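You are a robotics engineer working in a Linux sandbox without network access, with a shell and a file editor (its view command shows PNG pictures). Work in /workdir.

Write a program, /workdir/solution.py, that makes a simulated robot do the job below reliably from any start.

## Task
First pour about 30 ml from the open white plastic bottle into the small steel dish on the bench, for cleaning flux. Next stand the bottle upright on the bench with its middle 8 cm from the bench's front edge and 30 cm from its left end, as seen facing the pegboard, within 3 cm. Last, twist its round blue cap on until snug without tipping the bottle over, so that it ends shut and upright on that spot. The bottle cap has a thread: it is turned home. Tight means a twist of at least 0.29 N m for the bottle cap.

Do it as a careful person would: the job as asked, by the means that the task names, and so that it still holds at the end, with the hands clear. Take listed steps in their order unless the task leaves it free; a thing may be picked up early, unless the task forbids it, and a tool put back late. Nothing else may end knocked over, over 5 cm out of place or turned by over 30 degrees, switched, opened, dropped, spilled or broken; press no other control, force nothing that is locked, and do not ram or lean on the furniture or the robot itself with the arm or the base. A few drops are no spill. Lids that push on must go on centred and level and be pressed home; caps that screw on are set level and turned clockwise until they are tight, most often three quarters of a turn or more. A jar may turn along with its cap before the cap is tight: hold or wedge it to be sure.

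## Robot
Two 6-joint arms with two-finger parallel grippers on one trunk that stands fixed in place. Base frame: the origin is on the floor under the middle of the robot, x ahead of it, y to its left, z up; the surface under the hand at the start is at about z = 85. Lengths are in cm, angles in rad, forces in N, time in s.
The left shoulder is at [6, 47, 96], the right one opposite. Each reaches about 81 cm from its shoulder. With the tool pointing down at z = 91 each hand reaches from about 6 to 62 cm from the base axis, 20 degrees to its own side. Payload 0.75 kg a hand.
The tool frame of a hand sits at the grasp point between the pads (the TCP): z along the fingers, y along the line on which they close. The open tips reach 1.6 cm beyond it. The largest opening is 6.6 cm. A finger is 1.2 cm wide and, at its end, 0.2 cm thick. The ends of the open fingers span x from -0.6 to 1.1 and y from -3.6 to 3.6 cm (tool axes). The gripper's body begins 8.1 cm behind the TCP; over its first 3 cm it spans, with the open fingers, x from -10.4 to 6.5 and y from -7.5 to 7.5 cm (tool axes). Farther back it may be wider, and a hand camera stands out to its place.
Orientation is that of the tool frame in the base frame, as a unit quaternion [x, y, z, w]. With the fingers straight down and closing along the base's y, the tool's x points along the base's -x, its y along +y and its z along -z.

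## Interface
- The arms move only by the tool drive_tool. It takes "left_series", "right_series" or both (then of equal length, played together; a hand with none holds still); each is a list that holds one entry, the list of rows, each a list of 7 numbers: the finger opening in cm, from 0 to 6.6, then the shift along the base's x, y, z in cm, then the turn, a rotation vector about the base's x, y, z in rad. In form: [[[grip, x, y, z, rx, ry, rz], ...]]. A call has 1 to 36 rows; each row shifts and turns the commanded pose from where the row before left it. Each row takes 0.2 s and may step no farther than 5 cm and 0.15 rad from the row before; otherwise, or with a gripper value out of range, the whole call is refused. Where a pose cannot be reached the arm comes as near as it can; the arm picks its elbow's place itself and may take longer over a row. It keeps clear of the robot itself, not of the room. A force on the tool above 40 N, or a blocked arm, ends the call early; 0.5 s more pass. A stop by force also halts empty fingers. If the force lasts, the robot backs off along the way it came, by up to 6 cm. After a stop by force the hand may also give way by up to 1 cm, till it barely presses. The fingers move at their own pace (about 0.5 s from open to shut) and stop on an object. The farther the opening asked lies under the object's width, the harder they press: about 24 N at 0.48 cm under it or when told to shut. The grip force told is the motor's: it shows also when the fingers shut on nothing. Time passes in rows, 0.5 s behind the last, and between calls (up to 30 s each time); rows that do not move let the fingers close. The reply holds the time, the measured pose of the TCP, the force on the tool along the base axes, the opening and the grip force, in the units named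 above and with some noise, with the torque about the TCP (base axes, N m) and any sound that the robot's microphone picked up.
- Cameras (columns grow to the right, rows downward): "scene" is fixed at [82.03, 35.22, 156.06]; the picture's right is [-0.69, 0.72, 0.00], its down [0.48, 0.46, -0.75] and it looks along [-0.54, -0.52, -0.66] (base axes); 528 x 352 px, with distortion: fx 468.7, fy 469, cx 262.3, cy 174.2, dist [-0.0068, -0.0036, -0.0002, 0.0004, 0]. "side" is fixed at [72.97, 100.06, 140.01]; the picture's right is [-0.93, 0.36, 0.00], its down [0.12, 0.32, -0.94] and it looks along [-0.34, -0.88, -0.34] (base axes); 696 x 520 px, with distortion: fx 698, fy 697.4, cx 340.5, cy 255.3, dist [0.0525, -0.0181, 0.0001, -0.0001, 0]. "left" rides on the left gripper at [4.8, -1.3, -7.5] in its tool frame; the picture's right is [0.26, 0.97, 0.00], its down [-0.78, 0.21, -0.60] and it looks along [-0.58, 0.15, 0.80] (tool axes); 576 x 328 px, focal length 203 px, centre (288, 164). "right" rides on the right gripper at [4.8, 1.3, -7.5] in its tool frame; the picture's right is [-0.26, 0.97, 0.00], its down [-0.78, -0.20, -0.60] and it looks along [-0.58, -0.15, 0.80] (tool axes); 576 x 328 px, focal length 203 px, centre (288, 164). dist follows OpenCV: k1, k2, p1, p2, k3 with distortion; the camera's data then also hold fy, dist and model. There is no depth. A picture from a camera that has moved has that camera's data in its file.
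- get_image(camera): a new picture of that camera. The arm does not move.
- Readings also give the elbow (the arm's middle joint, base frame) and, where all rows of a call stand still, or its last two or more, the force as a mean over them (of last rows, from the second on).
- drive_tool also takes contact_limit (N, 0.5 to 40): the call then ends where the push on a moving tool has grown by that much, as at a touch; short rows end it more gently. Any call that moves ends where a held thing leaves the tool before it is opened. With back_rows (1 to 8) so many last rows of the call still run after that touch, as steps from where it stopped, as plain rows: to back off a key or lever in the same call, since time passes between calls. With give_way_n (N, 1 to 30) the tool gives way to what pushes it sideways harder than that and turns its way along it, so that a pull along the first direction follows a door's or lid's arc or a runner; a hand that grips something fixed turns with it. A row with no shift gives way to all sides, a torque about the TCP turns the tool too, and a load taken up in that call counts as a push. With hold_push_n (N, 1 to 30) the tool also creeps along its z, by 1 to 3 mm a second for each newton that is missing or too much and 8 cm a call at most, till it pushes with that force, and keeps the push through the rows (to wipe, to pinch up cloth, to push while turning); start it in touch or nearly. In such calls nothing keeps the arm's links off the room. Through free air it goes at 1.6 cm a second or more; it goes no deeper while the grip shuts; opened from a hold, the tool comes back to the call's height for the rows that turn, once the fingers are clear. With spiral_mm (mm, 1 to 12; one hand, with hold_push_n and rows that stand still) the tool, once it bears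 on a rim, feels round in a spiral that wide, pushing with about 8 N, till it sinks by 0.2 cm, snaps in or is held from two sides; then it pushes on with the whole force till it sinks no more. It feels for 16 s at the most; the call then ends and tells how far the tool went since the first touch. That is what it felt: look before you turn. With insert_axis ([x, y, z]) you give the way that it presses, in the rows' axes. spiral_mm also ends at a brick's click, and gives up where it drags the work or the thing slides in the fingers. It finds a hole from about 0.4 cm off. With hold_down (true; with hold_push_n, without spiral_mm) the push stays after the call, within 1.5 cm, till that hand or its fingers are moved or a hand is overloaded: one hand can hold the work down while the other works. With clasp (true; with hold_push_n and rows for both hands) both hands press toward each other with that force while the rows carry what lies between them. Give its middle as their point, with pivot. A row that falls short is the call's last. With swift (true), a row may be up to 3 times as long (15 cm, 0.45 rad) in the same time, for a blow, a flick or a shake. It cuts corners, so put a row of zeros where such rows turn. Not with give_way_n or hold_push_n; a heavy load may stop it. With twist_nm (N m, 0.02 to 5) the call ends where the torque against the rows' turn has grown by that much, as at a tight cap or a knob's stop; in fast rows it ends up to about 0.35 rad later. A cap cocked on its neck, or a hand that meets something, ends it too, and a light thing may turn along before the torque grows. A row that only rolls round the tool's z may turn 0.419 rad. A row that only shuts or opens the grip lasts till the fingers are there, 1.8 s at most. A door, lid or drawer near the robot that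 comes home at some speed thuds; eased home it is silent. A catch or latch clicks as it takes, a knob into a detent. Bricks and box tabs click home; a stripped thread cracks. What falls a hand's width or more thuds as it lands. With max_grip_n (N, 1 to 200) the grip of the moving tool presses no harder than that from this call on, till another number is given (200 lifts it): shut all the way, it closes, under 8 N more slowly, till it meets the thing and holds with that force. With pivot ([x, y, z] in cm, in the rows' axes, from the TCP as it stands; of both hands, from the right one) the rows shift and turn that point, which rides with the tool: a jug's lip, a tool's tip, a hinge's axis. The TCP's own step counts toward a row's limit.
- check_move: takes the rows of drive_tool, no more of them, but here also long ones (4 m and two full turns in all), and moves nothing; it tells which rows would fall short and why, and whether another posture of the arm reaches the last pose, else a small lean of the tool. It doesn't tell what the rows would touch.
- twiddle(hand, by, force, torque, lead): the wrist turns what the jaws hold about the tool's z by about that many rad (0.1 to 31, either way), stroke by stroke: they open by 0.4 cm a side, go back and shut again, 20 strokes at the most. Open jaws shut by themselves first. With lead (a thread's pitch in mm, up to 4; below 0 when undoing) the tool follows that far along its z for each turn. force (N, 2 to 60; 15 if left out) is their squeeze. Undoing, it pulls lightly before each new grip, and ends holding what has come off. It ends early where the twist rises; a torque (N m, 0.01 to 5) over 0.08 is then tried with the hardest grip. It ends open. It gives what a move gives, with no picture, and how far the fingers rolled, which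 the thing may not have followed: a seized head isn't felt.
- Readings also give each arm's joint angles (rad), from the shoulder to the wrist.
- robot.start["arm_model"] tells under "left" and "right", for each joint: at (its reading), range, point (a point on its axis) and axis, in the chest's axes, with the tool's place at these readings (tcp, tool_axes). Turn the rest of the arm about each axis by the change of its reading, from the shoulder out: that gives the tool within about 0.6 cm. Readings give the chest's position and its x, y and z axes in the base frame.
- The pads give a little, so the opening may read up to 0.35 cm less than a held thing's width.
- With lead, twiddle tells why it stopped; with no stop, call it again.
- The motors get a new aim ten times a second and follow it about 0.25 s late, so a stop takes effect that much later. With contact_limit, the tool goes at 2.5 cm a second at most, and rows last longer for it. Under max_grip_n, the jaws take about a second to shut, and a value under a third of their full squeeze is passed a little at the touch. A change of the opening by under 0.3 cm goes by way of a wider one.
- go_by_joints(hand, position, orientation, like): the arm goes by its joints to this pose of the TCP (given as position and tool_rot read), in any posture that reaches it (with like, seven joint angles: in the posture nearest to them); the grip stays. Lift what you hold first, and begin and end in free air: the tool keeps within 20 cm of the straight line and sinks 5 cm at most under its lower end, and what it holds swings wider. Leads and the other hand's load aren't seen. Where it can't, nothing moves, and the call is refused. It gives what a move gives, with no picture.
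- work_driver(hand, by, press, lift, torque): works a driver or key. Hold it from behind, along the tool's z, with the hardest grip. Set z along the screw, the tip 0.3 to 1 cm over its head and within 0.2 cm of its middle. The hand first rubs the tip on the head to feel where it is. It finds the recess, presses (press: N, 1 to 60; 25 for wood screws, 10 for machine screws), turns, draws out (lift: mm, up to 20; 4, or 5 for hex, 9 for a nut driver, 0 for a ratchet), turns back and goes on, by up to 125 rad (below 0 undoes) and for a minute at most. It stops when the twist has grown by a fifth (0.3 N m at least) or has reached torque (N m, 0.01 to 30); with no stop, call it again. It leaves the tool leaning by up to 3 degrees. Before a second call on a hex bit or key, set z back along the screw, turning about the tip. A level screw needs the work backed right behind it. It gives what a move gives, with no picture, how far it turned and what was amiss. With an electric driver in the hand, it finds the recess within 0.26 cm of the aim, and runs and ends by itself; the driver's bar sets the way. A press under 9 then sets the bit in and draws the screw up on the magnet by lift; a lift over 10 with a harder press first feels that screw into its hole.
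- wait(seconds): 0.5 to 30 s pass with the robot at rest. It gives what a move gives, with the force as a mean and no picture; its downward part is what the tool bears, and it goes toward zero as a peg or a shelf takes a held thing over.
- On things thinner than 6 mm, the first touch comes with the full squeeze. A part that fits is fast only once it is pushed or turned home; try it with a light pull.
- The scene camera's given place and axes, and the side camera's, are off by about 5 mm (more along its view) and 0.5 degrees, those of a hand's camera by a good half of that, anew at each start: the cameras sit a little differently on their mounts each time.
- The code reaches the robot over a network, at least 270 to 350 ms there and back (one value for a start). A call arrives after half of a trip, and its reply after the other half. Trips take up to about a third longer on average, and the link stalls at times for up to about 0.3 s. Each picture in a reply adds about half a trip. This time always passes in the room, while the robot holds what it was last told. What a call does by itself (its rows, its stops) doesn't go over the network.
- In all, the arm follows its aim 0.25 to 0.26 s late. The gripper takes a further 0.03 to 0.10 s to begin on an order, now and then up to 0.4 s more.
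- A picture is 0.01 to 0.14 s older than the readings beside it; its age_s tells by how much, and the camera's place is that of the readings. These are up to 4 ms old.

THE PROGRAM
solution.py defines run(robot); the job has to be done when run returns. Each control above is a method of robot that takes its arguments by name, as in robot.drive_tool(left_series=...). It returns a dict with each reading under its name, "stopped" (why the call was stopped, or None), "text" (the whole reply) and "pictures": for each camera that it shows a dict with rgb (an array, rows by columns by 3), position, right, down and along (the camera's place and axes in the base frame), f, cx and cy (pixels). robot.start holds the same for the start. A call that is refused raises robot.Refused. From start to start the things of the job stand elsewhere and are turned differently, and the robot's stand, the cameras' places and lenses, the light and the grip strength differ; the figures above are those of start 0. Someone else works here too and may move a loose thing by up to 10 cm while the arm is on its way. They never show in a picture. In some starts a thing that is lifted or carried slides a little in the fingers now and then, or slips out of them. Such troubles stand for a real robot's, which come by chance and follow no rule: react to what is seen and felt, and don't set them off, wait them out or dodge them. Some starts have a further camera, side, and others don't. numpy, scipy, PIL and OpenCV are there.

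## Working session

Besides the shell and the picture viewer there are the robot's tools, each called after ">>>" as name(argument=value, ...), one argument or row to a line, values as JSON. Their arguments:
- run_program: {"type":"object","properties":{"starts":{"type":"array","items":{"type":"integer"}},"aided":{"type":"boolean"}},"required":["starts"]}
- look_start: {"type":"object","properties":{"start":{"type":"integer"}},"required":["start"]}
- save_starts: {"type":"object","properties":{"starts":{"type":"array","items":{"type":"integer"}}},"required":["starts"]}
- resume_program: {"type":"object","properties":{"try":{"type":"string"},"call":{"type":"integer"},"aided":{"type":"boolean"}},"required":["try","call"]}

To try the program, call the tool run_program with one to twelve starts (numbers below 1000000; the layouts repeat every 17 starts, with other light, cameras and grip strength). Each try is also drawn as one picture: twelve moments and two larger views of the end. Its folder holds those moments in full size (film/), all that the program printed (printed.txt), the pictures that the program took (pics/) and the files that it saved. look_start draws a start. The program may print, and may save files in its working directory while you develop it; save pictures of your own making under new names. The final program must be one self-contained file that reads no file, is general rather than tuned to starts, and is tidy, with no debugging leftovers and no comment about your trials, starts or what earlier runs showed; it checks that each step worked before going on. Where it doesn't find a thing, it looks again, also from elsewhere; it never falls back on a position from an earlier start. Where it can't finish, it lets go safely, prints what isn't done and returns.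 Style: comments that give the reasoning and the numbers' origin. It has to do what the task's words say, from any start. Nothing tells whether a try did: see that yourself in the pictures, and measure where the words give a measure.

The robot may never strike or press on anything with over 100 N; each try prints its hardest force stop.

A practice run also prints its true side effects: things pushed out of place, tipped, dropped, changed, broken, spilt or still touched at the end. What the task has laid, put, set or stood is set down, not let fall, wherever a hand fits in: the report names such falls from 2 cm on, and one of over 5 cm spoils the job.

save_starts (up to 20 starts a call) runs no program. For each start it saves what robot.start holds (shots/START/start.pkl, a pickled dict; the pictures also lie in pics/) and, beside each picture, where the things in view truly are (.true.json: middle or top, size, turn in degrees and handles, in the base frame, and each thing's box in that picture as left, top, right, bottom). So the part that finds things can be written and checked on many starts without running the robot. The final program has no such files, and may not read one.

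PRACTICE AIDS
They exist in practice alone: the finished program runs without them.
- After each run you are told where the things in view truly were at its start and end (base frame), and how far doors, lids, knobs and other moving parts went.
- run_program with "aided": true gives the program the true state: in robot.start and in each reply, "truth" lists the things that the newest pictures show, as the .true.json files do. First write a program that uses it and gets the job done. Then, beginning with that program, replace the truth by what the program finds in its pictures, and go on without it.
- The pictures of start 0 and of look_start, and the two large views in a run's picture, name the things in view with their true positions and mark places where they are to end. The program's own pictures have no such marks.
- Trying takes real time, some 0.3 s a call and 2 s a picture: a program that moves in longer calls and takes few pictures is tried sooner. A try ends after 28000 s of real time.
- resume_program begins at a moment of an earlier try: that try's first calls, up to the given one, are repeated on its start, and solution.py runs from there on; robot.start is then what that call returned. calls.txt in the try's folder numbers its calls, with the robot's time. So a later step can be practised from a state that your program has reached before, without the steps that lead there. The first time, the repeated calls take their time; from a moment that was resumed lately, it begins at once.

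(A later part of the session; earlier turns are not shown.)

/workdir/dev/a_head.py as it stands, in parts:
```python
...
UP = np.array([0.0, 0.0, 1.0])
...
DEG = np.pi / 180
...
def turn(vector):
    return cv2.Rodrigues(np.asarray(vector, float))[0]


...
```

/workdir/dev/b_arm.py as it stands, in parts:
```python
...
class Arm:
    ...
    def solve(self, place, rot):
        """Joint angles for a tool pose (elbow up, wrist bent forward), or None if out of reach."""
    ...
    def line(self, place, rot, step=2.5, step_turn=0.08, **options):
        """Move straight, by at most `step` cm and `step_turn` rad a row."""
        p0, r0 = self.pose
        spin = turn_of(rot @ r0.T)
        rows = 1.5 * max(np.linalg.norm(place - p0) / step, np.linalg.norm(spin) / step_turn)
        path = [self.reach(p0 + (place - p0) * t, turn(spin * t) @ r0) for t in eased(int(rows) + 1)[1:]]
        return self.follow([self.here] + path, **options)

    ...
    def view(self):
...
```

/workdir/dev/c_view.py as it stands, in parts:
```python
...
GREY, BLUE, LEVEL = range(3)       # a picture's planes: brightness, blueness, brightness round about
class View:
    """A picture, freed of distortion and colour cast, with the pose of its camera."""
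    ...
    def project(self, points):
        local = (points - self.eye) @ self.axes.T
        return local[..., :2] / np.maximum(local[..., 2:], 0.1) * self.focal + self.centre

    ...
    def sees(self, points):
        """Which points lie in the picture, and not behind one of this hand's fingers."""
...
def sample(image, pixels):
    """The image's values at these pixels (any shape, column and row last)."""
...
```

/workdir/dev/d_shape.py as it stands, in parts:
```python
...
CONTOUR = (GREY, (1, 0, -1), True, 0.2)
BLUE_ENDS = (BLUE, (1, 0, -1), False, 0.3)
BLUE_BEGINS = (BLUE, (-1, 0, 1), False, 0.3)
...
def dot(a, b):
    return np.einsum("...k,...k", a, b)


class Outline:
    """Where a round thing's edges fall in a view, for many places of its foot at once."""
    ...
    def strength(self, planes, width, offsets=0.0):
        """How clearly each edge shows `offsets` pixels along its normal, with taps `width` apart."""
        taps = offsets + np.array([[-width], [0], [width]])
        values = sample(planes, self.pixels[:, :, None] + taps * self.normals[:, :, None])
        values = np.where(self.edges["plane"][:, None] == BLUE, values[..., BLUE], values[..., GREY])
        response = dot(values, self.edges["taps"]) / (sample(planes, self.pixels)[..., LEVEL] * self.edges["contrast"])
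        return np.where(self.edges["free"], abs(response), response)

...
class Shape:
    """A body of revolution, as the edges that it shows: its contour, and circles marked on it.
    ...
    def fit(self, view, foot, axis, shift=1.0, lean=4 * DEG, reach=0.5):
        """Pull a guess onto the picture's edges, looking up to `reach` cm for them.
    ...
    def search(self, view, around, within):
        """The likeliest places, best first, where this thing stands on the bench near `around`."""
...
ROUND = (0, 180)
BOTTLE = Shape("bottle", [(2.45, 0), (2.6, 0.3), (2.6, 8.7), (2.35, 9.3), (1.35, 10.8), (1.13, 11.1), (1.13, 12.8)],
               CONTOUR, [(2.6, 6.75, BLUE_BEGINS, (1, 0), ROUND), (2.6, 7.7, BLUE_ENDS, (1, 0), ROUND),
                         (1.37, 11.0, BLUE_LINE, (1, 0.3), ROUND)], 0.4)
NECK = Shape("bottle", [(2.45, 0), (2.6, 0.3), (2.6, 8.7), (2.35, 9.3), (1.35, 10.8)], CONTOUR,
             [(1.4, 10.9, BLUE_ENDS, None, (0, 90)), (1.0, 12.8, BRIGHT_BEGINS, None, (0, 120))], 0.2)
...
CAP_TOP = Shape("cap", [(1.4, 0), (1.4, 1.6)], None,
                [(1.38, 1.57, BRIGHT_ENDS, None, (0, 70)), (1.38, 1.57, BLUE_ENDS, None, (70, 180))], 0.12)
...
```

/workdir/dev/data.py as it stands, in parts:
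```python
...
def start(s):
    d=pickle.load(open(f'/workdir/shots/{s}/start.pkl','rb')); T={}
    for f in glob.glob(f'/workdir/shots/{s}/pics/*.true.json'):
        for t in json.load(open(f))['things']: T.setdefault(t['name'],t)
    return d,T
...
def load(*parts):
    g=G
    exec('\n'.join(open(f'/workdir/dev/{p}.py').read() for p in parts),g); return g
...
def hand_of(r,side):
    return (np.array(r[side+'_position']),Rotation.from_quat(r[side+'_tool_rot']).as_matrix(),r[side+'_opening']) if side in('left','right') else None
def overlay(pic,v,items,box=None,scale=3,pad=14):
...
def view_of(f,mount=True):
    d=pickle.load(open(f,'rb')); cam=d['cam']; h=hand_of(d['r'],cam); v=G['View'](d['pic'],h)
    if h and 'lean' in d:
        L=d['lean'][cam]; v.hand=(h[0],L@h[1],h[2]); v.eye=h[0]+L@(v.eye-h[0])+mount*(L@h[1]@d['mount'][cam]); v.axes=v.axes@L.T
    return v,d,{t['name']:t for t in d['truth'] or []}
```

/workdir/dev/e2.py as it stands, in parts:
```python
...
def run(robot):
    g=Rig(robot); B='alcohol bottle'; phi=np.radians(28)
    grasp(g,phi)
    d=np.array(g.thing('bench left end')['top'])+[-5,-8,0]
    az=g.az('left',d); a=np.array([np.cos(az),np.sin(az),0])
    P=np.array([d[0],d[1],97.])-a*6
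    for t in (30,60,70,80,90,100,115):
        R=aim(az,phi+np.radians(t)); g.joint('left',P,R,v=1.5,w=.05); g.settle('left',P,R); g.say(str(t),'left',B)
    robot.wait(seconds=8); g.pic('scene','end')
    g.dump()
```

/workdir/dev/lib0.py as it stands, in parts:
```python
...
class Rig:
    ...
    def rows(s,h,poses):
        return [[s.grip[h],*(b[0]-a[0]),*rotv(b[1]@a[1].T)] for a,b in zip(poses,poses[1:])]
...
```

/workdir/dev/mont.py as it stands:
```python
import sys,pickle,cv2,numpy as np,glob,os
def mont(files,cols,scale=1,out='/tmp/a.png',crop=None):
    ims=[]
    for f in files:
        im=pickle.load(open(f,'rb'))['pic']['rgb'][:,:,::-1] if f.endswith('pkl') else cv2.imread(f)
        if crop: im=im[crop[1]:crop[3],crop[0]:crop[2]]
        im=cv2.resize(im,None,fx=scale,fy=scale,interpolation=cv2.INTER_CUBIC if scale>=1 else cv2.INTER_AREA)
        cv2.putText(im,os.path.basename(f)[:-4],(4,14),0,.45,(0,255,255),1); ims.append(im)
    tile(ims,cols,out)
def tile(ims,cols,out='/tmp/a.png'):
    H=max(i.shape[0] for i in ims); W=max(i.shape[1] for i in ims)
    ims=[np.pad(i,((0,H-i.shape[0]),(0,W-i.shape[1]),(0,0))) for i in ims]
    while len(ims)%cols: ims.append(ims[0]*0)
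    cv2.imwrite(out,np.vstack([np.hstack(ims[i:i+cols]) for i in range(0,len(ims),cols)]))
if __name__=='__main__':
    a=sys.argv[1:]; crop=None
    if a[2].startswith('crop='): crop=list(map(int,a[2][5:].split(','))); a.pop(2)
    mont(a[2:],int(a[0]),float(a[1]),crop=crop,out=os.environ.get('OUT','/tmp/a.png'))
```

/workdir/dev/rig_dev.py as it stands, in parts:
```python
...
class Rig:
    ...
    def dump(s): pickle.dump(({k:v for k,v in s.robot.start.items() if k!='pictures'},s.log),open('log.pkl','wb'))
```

```bash
cd /workdir
ls runs/004_start0; cat runs/004_start0/printed.txt | cut -c1-330 | sed -n 8,24p
```

```text
calls.txt
film
film.png
p000_left_hi.pkl
p001_left_pre.pkl
p002_side_pre.pkl
p003_left_pre2.pkl
p004_left_at.pkl
p005_left_shut.pkl
p006_side_shut.pkl
p007_left_lift.pkl
p008_right_45.pkl
p009_left_45.pkl
p010_side_45.pkl
p011_right_50.pkl
p012_left_50.pkl
p013_side_50.pkl
p014_right_55.pkl
p015_right_60.pkl
p016_left_60.pkl
p017_side_60.pkl
p018_right_65.pkl
p019_right_70.pkl
p020_left_70.pkl
p021_side_70.pkl
p022_right_75.pkl
p023_right_80.pkl
p024_left_80.pkl
p025_side_80.pkl
p026_right_85.pkl
p027_right_90.pkl
p028_left_90.pkl
p029_side_90.pkl
p030_right_95.pkl
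p031_right_100.pkl
p032_left_100.pkl
p033_side_100.pkl
p034_right_end.pkl
p035_scene_end.pkl
pics
printed.txt
solution.py
37s 45 left [33.22 16.01 91.44] pitch 68.2 q [ 0.85  0.07  2.04 -0.    0.65  0.  ] F [-7.1, 8.2, -0.8] open 5.01 23.8 [{'centre': [32.7, 15.8, 91.2], 'yaw': 72.0, 'tilt': 42, 'foot_top_z': [84.0, 98.4]}] 
41s view right [ 29.28  -4.65 100.87] pitch 70.0 q [ 1.07  0.2   1.52  0.    1.07 -0.  ] F [-6.8, -13.7, -3.4] open 6.61 0.1 [] 
47s 50 left [33.3  15.72 89.62] pitch 74.5 q [ 0.85  0.16  1.96  0.    0.75 -0.01] F [-7.6, 7.8, 7.5] open 4.82 19.4 [{'centre': [32.7, 15.6, 89.7], 'yaw': 58.0, 'tilt': 67, 'foot_top_z': [83.9, 95.5]}, {'centre': [37.7, 10.6, 86.6], 'yaw': -155.0, 'tilt': 0, 'foot_top_z': [85.0, 88.3]}] 
54s 55 left [32.97 16.09 89.5 ] pitch 80.1 q [0.85 0.2  1.9  0.   0.87 0.  ] F [-6.0, 6.4, 5.6] open 4.82 20.1 [{'centre': [32.4, 16.0, 89.6], 'yaw': 58.0, 'tilt': 69, 'foot_top_z': [83.9, 95.3]}, {'centre': [37.5, 10.9, 87.3], 'yaw': -155.0, 'tilt': 11, 'foot_top_z': [84.7, 89.8]}] 
59s 60 left [32.77 16.26 88.74] pitch 86.1 q [0.85 0.26 1.83 0.   0.99 0.  ] F [-4.8, 4.9, 2.1] open 4.79 18.9 [{'centre': [32.2, 16.2, 88.9], 'yaw': 53.0, 'tilt': 77, 'foot_top_z': [83.9, 93.9]}, {'centre': [37.9, 10.0, 86.6], 'yaw': -168.0, 'tilt': 0, 'foot_top_z': [85.0, 88.3]}] 
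64s 65 left [32.74 16.37 89.62] pitch 90.0 q [ 0.85  0.28  1.77  0.    1.1  -0.  ] F [-7.8, 8.3, -2.1] open 4.79 19.2 [{'centre': [32.1, 16.2, 89.7], 'yaw': 50.0, 'tilt': 81, 'foot_top_z': [85.1, 94.4]}, {'centre': [37.9, 10.0, 86.6], 'yaw': -168.0, 'tilt': 0, 'foot_top_z': [85.0, 88.3]}] 
70s 70 left [32.68 16.41 90.24] pitch 95.2 q [ 0.85  0.32  1.68  0.    1.24 -0.  ] F [-8.5, 9.2, -2.4] open 4.78 23.6 [{'centre': [32.1, 16.3, 90.4], 'yaw': 46.0, 'tilt': 86, 'foot_top_z': [86.3, 94.4]}, {'centre': [37.9, 10.0, 86.6], 'yaw': -168.0, 'tilt': 0, 'foot_top_z': [85.0, 88.3]}] 
76s 75 left [32.59 16.51 90.89] pitch 99.9 q [ 0.85  0.36  1.6  -0.    1.35  0.  ] F [-9.7, 10.5, -2.2] open 4.78 23.2 [{'centre': [32.0, 16.4, 91.0], 'yaw': 43.0, 'tilt': 90, 'foot_top_z': [87.3, 94.7]}, {'centre': [37.9, 10.0, 86.6], 'yaw': -168.0, 'tilt': 0, 'foot_top_z': [85.0, 88.3]}] 
80s 80 left [32.59 16.47 91.53] pitch 105.1 q [ 0.85  0.41  1.51 -0.    1.48  0.  ] F [-8.9, 9.6, -2.1] open 4.76 23.1 [{'centre': [32.1, 16.3, 91.6], 'yaw': 39.0, 'tilt': 96, 'foot_top_z': [87.4, 95.8]}, {'centre': [37.9, 10.0, 86.6], 'yaw': -168.0, 'tilt': 0, 'foot_top_z': [85.0, 88.3]}] 
86s 85 left [32.66 16.46 92.03] pitch 109.9 q [ 0.85  0.47  1.42 -0.    1.6   0.  ] F [-9.6, 10.4, -0.7] open 4.75 22.9 [{'centre': [32.1, 16.3, 92.1], 'yaw': 36.0, 'tilt': 100, 'foot_top_z': [87.3, 96.8]}, {'centre': [37.9, 10.0, 86.6], 'yaw': -168.0, 'tilt': 0, 'foot_top_z': [85.0, 88.3]}] 
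92s 90 left [32.7  16.44 92.56] pitch 114.8 q [ 0.85  0.52  1.33  0.    1.72 -0.  ] F [-10.9, 10.9, -2.6] open 4.75 23.0 [{'centre': [32.2, 16.3, 92.6], 'yaw': 32.0, 'tilt': 105, 'foot_top_z': [87.4, 97.8]}, {'centre': [37.9, 10.0, 86.6], 'yaw': -168.0, 'tilt': 0, 'foot_top_z': [85.0, 88.3]}] 
98s 95 left [32.73 16.38 93.19] pitch 119.9 q [ 0.85  0.58  1.23  0.    1.85 -0.  ] F [-10.9, 11.3, -1.5] open 4.75 23.2 [{'centre': [32.2, 16.3, 93.2], 'yaw': 29.0, 'tilt': 111, 'foot_top_z': [87.6, 98.8]}, {'centre': [37.9, 10.0, 86.6], 'yaw': -168.0, 'tilt': 0, 'foot_top_z': [85.0, 88.3]}] 
103s 100 left [32.89 16.28 93.66] pitch 125.3 q [ 0.85  0.66  1.12 -0.    1.98  0.  ] F [-10.7, 13.6, -3.0] open 4.75 23.0 [{'centre': [32.4, 16.1, 93.7], 'yaw': 25.0, 'tilt': 116, 'foot_top_z': [87.6, 99.7]}, {'centre': [37.9, 10.0, 86.6], 'yaw': -168.0, 'tilt': 0, 'foot_top_z': [85.0, 88.3]}] 
time_s: 102.6
left_position: [32.89, 16.28, 93.66]
left_tool_rot: [0.394, 0.868, 0.126, -0.276]
left_wrist_force: [-10.7, 13.6, -3.0]
```

```bash
cd /workdir && rm -f /tmp/a.png; r=runs/004_start0; python3 dev/mont.py 3 3.3 crop=220,40,370,170 $r/p008* $r/p015* $r/p018* $r/p019* $r/p022* $r/p023* $r/p026* $r/p030* $r/p034*; grep -n "spil\|ml" $r/printed.txt | head
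```

```text
(no output)
```

View /tmp/a.png

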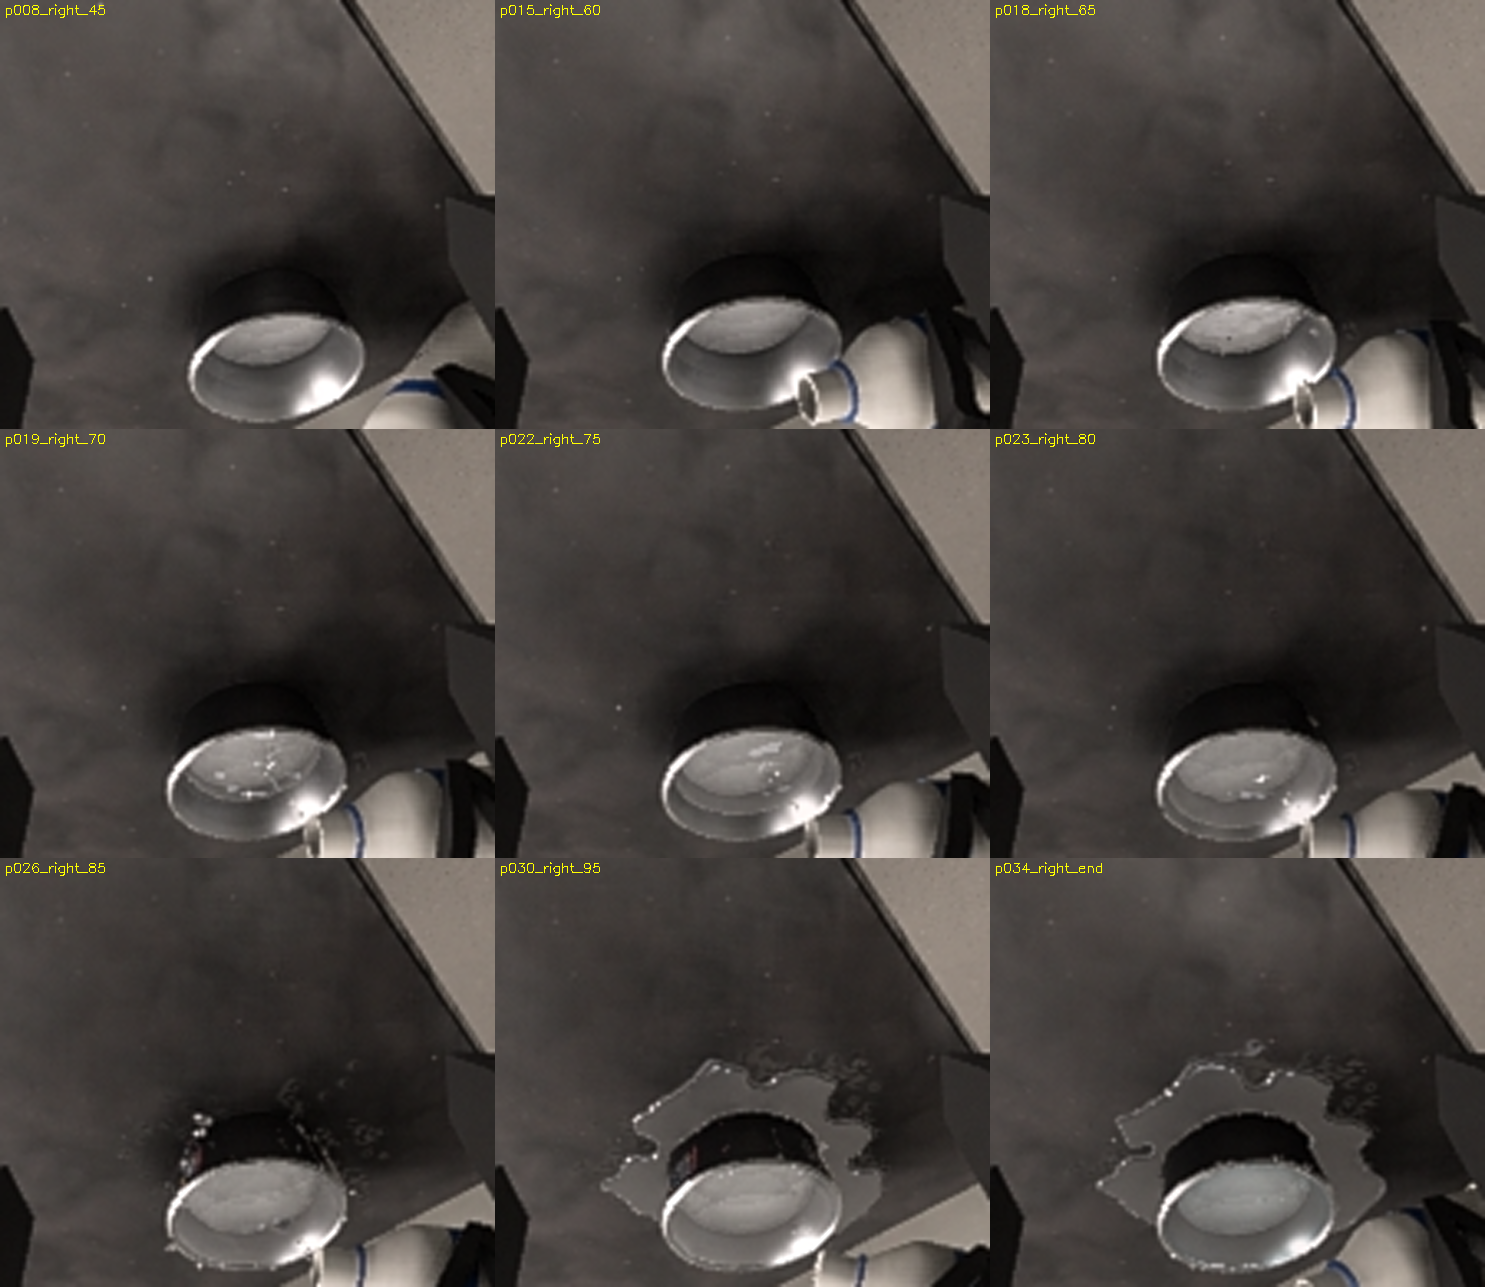

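```bash
cd /workdir && rm -f /tmp/a.png; ls runs/007_start0 runs/005_start1 | tr '\n' ' '; python3 - <<'E'
import sys; sys.path.insert(0,'dev')
from data import *; from mont import tile
globals().update(load('a_head','c_view','d_shape'))
ims=[]
for f in ['runs/010_start0/p001_left_grasp.pkl','runs/010_start3/p001_left_grasp.pkl','runs/010_start6/p008_left_grasp.pkl','runs/010_start3/p011_left_grasp.pkl','runs/010_start0/p013_right_sight.pkl','runs/010_start3/p014_right_sight.pkl']:
    v,d,T=view_of(f); b=np.array(T['alcohol bottle']['centre']); sh=NECK if 'right' in f else BOTTLE
    s=sh.search(v,b,5)[0]; print(s.match)
    ims.append(overlay(d['pic'],v,[(sh,s)],scale=700 if 'left' in f else 480))
tile(ims[:4],4,'/tmp/a.png'); tile(ims[4:],2,'/tmp/b.png')
E
```

```text
runs/005_start1: calls.txt film film.png log.pkl p000_left_pre.pkl p001_left_at.pkl p002_left_shut.pkl p003_left_lift.pkl p004_scene_end.pkl pics printed.txt solution.py  runs/007_start0: calls.txt film film.png log.pkl p000_scene_s1.pkl p001_right_s1.pkl p002_left_s1.pkl p003_side_s1.pkl p004_left_s2.pkl p005_right_s2.pkl p006_right_cap0.pkl p007_right_cap1.pkl p008_right_cap-1.pkl p009_left_pre1.pkl p010_left_pre2.pkl pics printed.txt solution.py 0.4715664577614292
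0.49525778616465044
0.5239877584875082
0.38349372373874224
0.6817389048376353
0.5518021529800073
```

View /tmp/a.png

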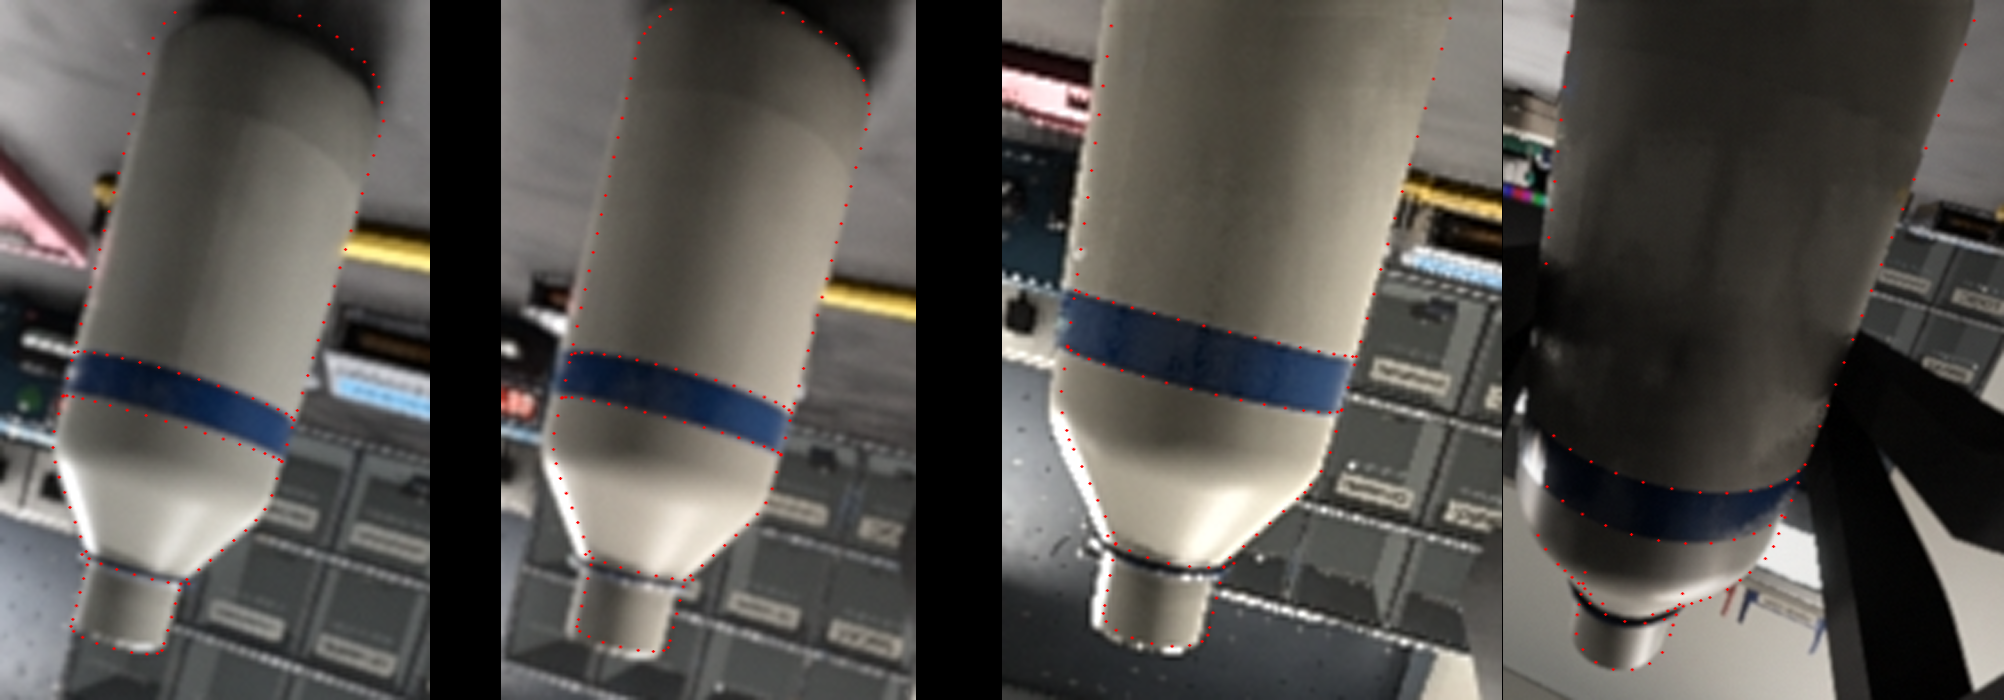

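View /tmp/b.png

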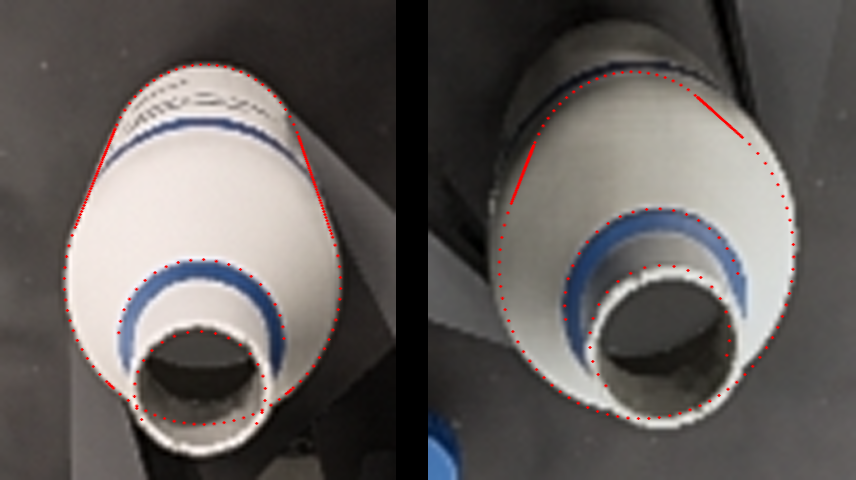

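```bash
cd /workdir && cat > dev/cal.py <<'E'
import sys; sys.path.insert(0,'/workdir/dev')
from data import *; from mont import tile
globals().update(load('a_head','c_view','d_shape'))
np.set_printoptions(suppress=True,linewidth=200,precision=3)
def best(sh,v,s,**kw):
    ray=s.foot+s.axis*sh.height/2-v.eye
    return max((sh.fit(v,s.foot+ray*k,s.axis,**kw) for k in(-.06,-.03,0,.03,.06)),key=lambda x:x.match)
def gaps(sh,v,s,window=2.):
    o=Outline(sh.edges,v,s.foot[None],s.axis)
    offsets=np.arange(-int(4*window)-1,int(4*window)+2)/4
    st=o.strength(v.planes,1.5,offsets[:,None,None,None]); b,h,a,offsets=st[:-2],st[1:-1],st[2:],offsets[1:-1]
    merit=np.where((h>=b)&(h>a),h,0); k=np.argmax(merit,0),np.arange(h.shape[1])
    return o,offsets[k[0]],np.tanh(np.maximum(merit[k],0))*o.seen[0]
def calibrate(make,theta,free,items,rounds=5):
    theta=np.array(theta,float)
    for it in range(rounds):
        sh=make(theta); D=[]
        for j in free:
            t=theta.copy(); t[j]+=1e-6; e=make(t).edges; D.append(np.c_[e['r']-sh.edges['r'],e['z']-sh.edges['z']]*1e6)
        D=np.array(D); key={e.tobytes():i for i,e in enumerate(sh.edges)}
        H=np.eye(len(free))*30; g=np.zeros(len(free)); M=[]
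        for n,(v,s) in enumerate(items):
            s=best(sh,v,s,reach=.3); items[n]=(v,s); M.append(s.match)
            if s.match<.3: continue
            o,gap,w=gaps(sh,v,s); idx=[key[e.tobytes()] for e in o.edges]; mid=s.foot+s.axis*sh.height/2
            rad=o.points[0]-s.foot; rad-=np.outer(rad@s.axis,s.axis); rad/=np.linalg.norm(rad,axis=1,keepdims=True)
            Jt=(D[:,idx,0]*dot(o.gain[0],rad)+D[:,idx,1]*(o.gain[0]@s.axis)).T
            Jp=np.hstack([o.gain[0],np.cross(o.points[0]-mid,o.gain[0])]); w=w/(1+(gap/1.2)**2)**2
            A=Jp.T*w@Jp+np.eye(6)*.1; Bm=Jp.T*w@Jt; S=np.linalg.solve(A,np.c_[Bm,Jp.T*w@gap])
            H+=Jt.T*w@Jt-Bm.T@S[:,:-1]; g+=Jt.T*w@gap-Bm.T@S[:,-1]
        theta[free]+=np.linalg.solve(H,g)*1.3; print(np.mean(M).round(3),np.min(M).round(2),theta,flush=True)
    print('sd',np.sqrt(np.diag(np.linalg.inv(H))))
    return theta
if __name__=='__main__':
    items=[];F=[]
    for f in sorted(glob.glob('runs/007_*/p*left_pre*')+glob.glob('runs/005_*/p*left*')+glob.glob('runs/010_*/p*left_[gp]*')):
        v,d,T=view_of(f)
        if 'alcohol bottle' not in T: continue
        b=np.array(T['alcohol bottle']['centre'])
        if b[2]>92: continue
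        r=BOTTLE.search(v,b,4)
        if r: items.append((v,r[0])); F.append(f)
    pickle.dump((F,[tuple(s) for v,s in items]),open('/tmp/left_items.pkl','wb')); print(len(F))
    def make(t): return Shape('b',[(t[0],0),(2.6,.3),(2.6,t[1]),(t[2],9.3),(t[3],10.0),(t[4],10.75),(t[5],11.2),(t[5],12.8)],CONTOUR,
        [(2.6,t[6],BLUE_BEGINS,(1,0),ROUND),(2.6,t[7],BLUE_ENDS,(1,0),ROUND),(1.38,t[8],(GREY,(.5,-1,.5),False,.3),(1,0),ROUND)],.4)
    t=calibrate(make,[2.45,8.7,2.35,1.89,1.38,1.13,6.75,7.7,11.0],list(range(9)),items,6)
    pickle.dump((F,[tuple(s) for v,s in items]),open('/tmp/left_items.pkl','wb'))
E
time python3 dev/cal.py
```

```text
61Traceback (most recent call last):
  File "/workdir/dev/cal.py", line 46, in <module>
    t=calibrate(make,[2.45,8.7,2.35,1.89,1.38,1.13,6.75,7.7,11.0],list(range(9)),items,6)
  File "/workdir/dev/cal.py", line 19, in calibrate
    t=theta.copy(); t[j]+=1e-6; e=make(t).edges; D.append(np.c_[e['r']-sh.edges['r'],e['z']-sh.edges['z']]*1e6)
                                                                ~~~~~~^~~~~~~~~~~~~~
ValueError: operands could not be broadcast together with shapes (377,) (375,) 

real	0m32.477s
user	0m29.897s
sys	0m3.419s
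```

```bash
cd /workdir && sed -i 's/\[2.45,8.7,2.35,1.89,1.38,1.13,6.75,7.7,11.0\]/[2.45,8.71,2.35,1.89,1.38,1.13,6.75,7.7,11.0]/' dev/cal.py && time python3 dev/cal.py
```

```text
61
0.544 0.42 [ 2.392  8.73   2.361  1.896  1.401  1.127  6.784  7.691 10.991]
0.582 0.45 [ 2.344  8.777  2.386  1.919  1.424  1.131  6.834  7.726 10.99 ]
0.596 0.46 [ 2.304  8.805  2.401  1.937  1.437  1.136  6.869  7.758 10.998]
0.596 0.45 [ 2.291  8.813  2.405  1.942  1.445  1.138  6.887  7.774 11.002]
0.595 0.45 [ 2.284  8.814  2.41   1.944  1.449  1.139  6.898  7.784 11.005]
0.596 0.44 [ 2.28   8.813  2.411  1.944  1.449  1.139  6.903  7.789 11.008]
sd [0.02  0.02  0.006 0.007 0.008 0.004 0.012 0.011 0.007]
real	0m44.314s
user	0m42.630s
sys	0m2.569s
```

```bash
cd /workdir
rm -f /tmp/a.png; cat > /tmp/r.py <<'E'
import sys; sys.path.insert(0,'/workdir/dev')
from data import *; from mont import tile
globals().update(load('a_head','c_view','d_shape'))
ims=[]
cam=sys.argv[1]
for s in map(int,sys.argv[2:]):
    d,T=start(s)
    if cam not in d['pictures']: continue
    v=View(d['pictures'][cam]); c=np.array(T['bench left end']['top'][:2])+[-19,20]
    X,Y=np.meshgrid(np.arange(60,8,-.25),np.arange(42,-30,-.25),indexing='ij'); P=np.dstack([X,Y,X*0+85])
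    im=np.clip(255*(sample(v.planes,v.project(P))[...,0]*v.sees(P)/200).clip(0)**.6,0,255).astype(np.uint8); im=cv2.cvtColor(im,cv2.COLOR_GRAY2BGR)
    cv2.circle(im,(int((42-c[1])*4),int((60-c[0])*4)),2,(0,0,255),-1); cv2.putText(im,str(s),(3,14),0,.5,(0,255,255),1); ims.append(im)
tile(ims,5)
E
python3 /tmp/r.py scene $(seq 0 24)
```

```text
(no output)
```

View /tmp/a.png

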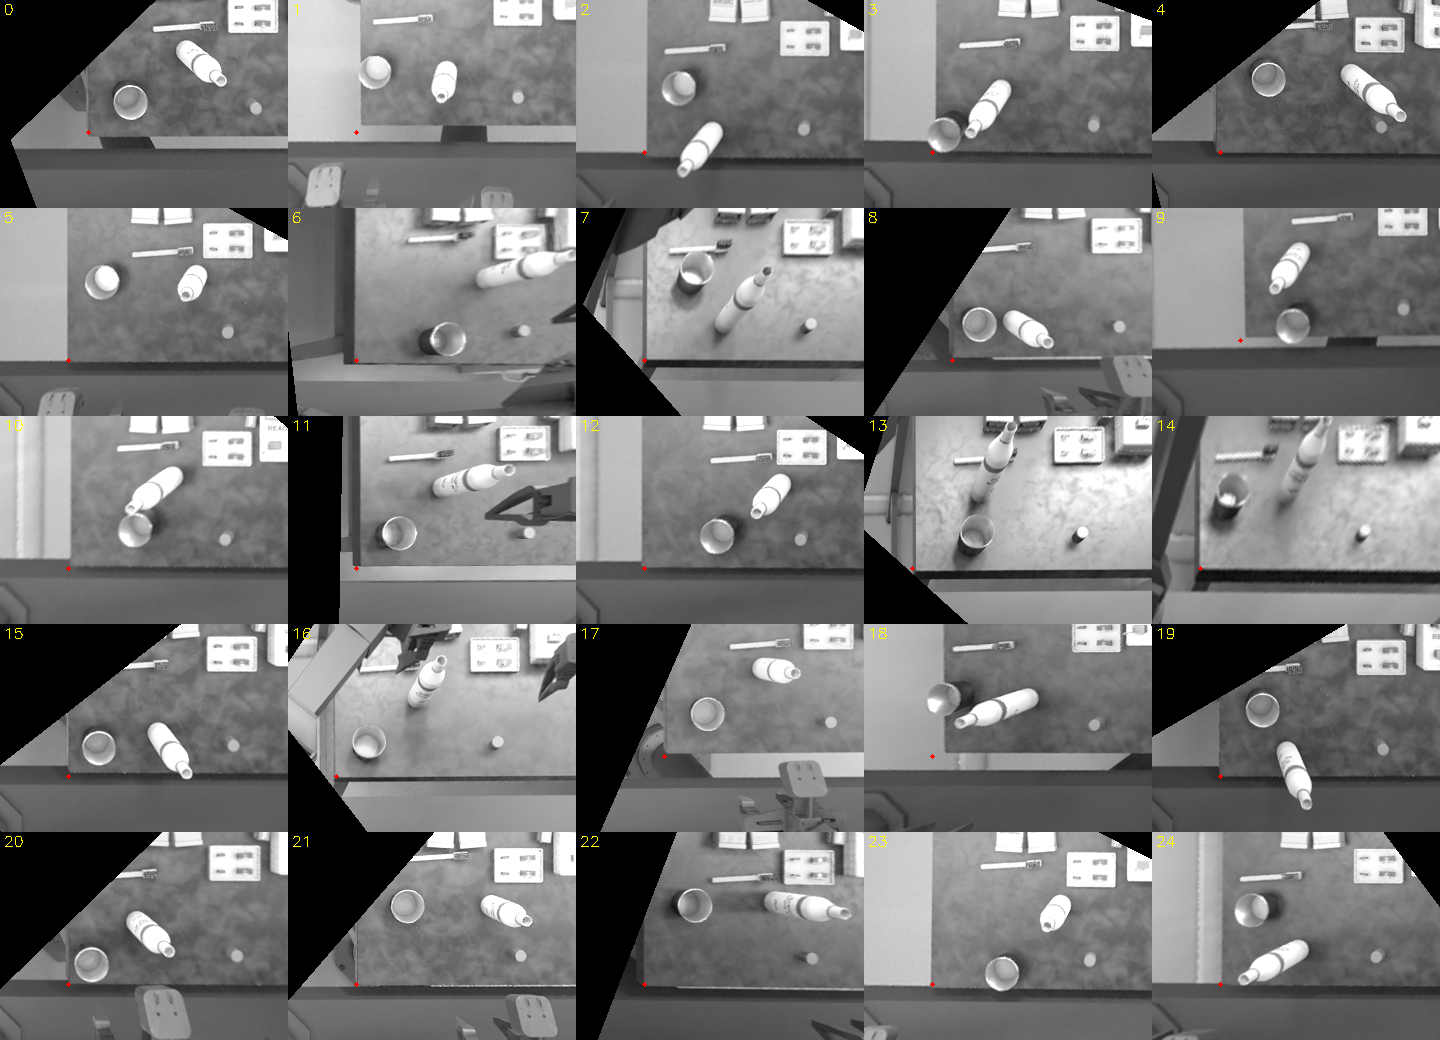

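```bash
cd /workdir && cat > dev/d2_bench.py <<'E'


# ---------------------------------------------------------------- the bench's edges

def bench_edge(view, inside, outward, length):
    """The first long straight edge on the bench's plane, on the way `outward` from the point `inside`.

    It is looked for over `length` cm to either side. Gives a point on it and its outward normal,
    or None. The bench stands about square to the robot; a hand's camera adds its own lean.
    """
    steps = np.arange(0, 30, 0.2)
    along = np.arange(-length, length, 0.2)
    best = []
    for angle in np.arange(-8, 8.1, 0.4) * DEG if view.hand else np.arange(-2, 2.1, 0.4) * DEG:
        normal = turn(UP * angle) @ outward
        points = inside + steps[:, None, None] * normal + along[:, None] * np.cross(UP, normal)
        values = sample(view.planes, view.project(points))
        grey = np.where(view.sees(points), values[..., GREY] / 1.0, np.nan)
        # Steps in brightness across 0.4 cm, summed over pieces of 3 cm; what lies beyond may change along it.
        rise = (grey[2:] - grey[:-2]) / values[1:-1, :, LEVEL]
        pieces = abs(rise[:, :len(along) // 15 * 15].reshape(len(rise), -1, 15).mean(axis=2))
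        best.append(pieces)
    return steps[1:-1], np.array(best)
E
cat > /tmp/r.py <<'E'
import sys; sys.path.insert(0,'/workdir/dev')
from data import *; from mont import tile
import warnings; warnings.simplefilter('ignore')
globals().update(load('a_head','c_view','d_shape','d2_bench'))
cam=sys.argv[1]; rows=[]
for s in range(37):
    d,T=start(s)
    if cam not in d['pictures']: continue
    v=View(d['pictures'][cam],hand_of(d,cam)); c=np.r_[np.array(T['bench left end']['top'][:2])+[-19,20],85]; row=[]
    for ins,out,L in((c+[15,-22,0],[-1,0,0],18.1),(c+[14,-15,0],[0,1,0],12.1)):
        st,P=bench_edge(v,ins,np.array(out,float),L); n=np.isfinite(P).sum(-1); m=np.where(n>=3,np.nanpercentile(P,35,axis=-1),0).max(0)
        im=np.full((28,len(m)*4,3),255,np.uint8); cv2.line(im,(74*4,0),(74*4,28),(0,200,0),1); cv2.line(im,(0,27-int(27*.05/.2)),(999,27-int(27*.05/.2)),(200,200,255),1)
        cv2.polylines(im,[np.c_[np.arange(len(m))*4,27-np.clip(m/.2,0,1)*27].astype(np.int32)],False,(0,0,0)); row.append(im)
    im=np.hstack(row); cv2.putText(im,str(s),(3,14),0,.5,(255,0,0),1); rows.append(im)
cv2.imwrite('/tmp/a.png',np.vstack(rows))
E
rm -f /tmp/a.png; time python3 /tmp/r.py scene
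```

```text
real	0m8.104s
user	0m8.105s
sys	0m0.217s
```

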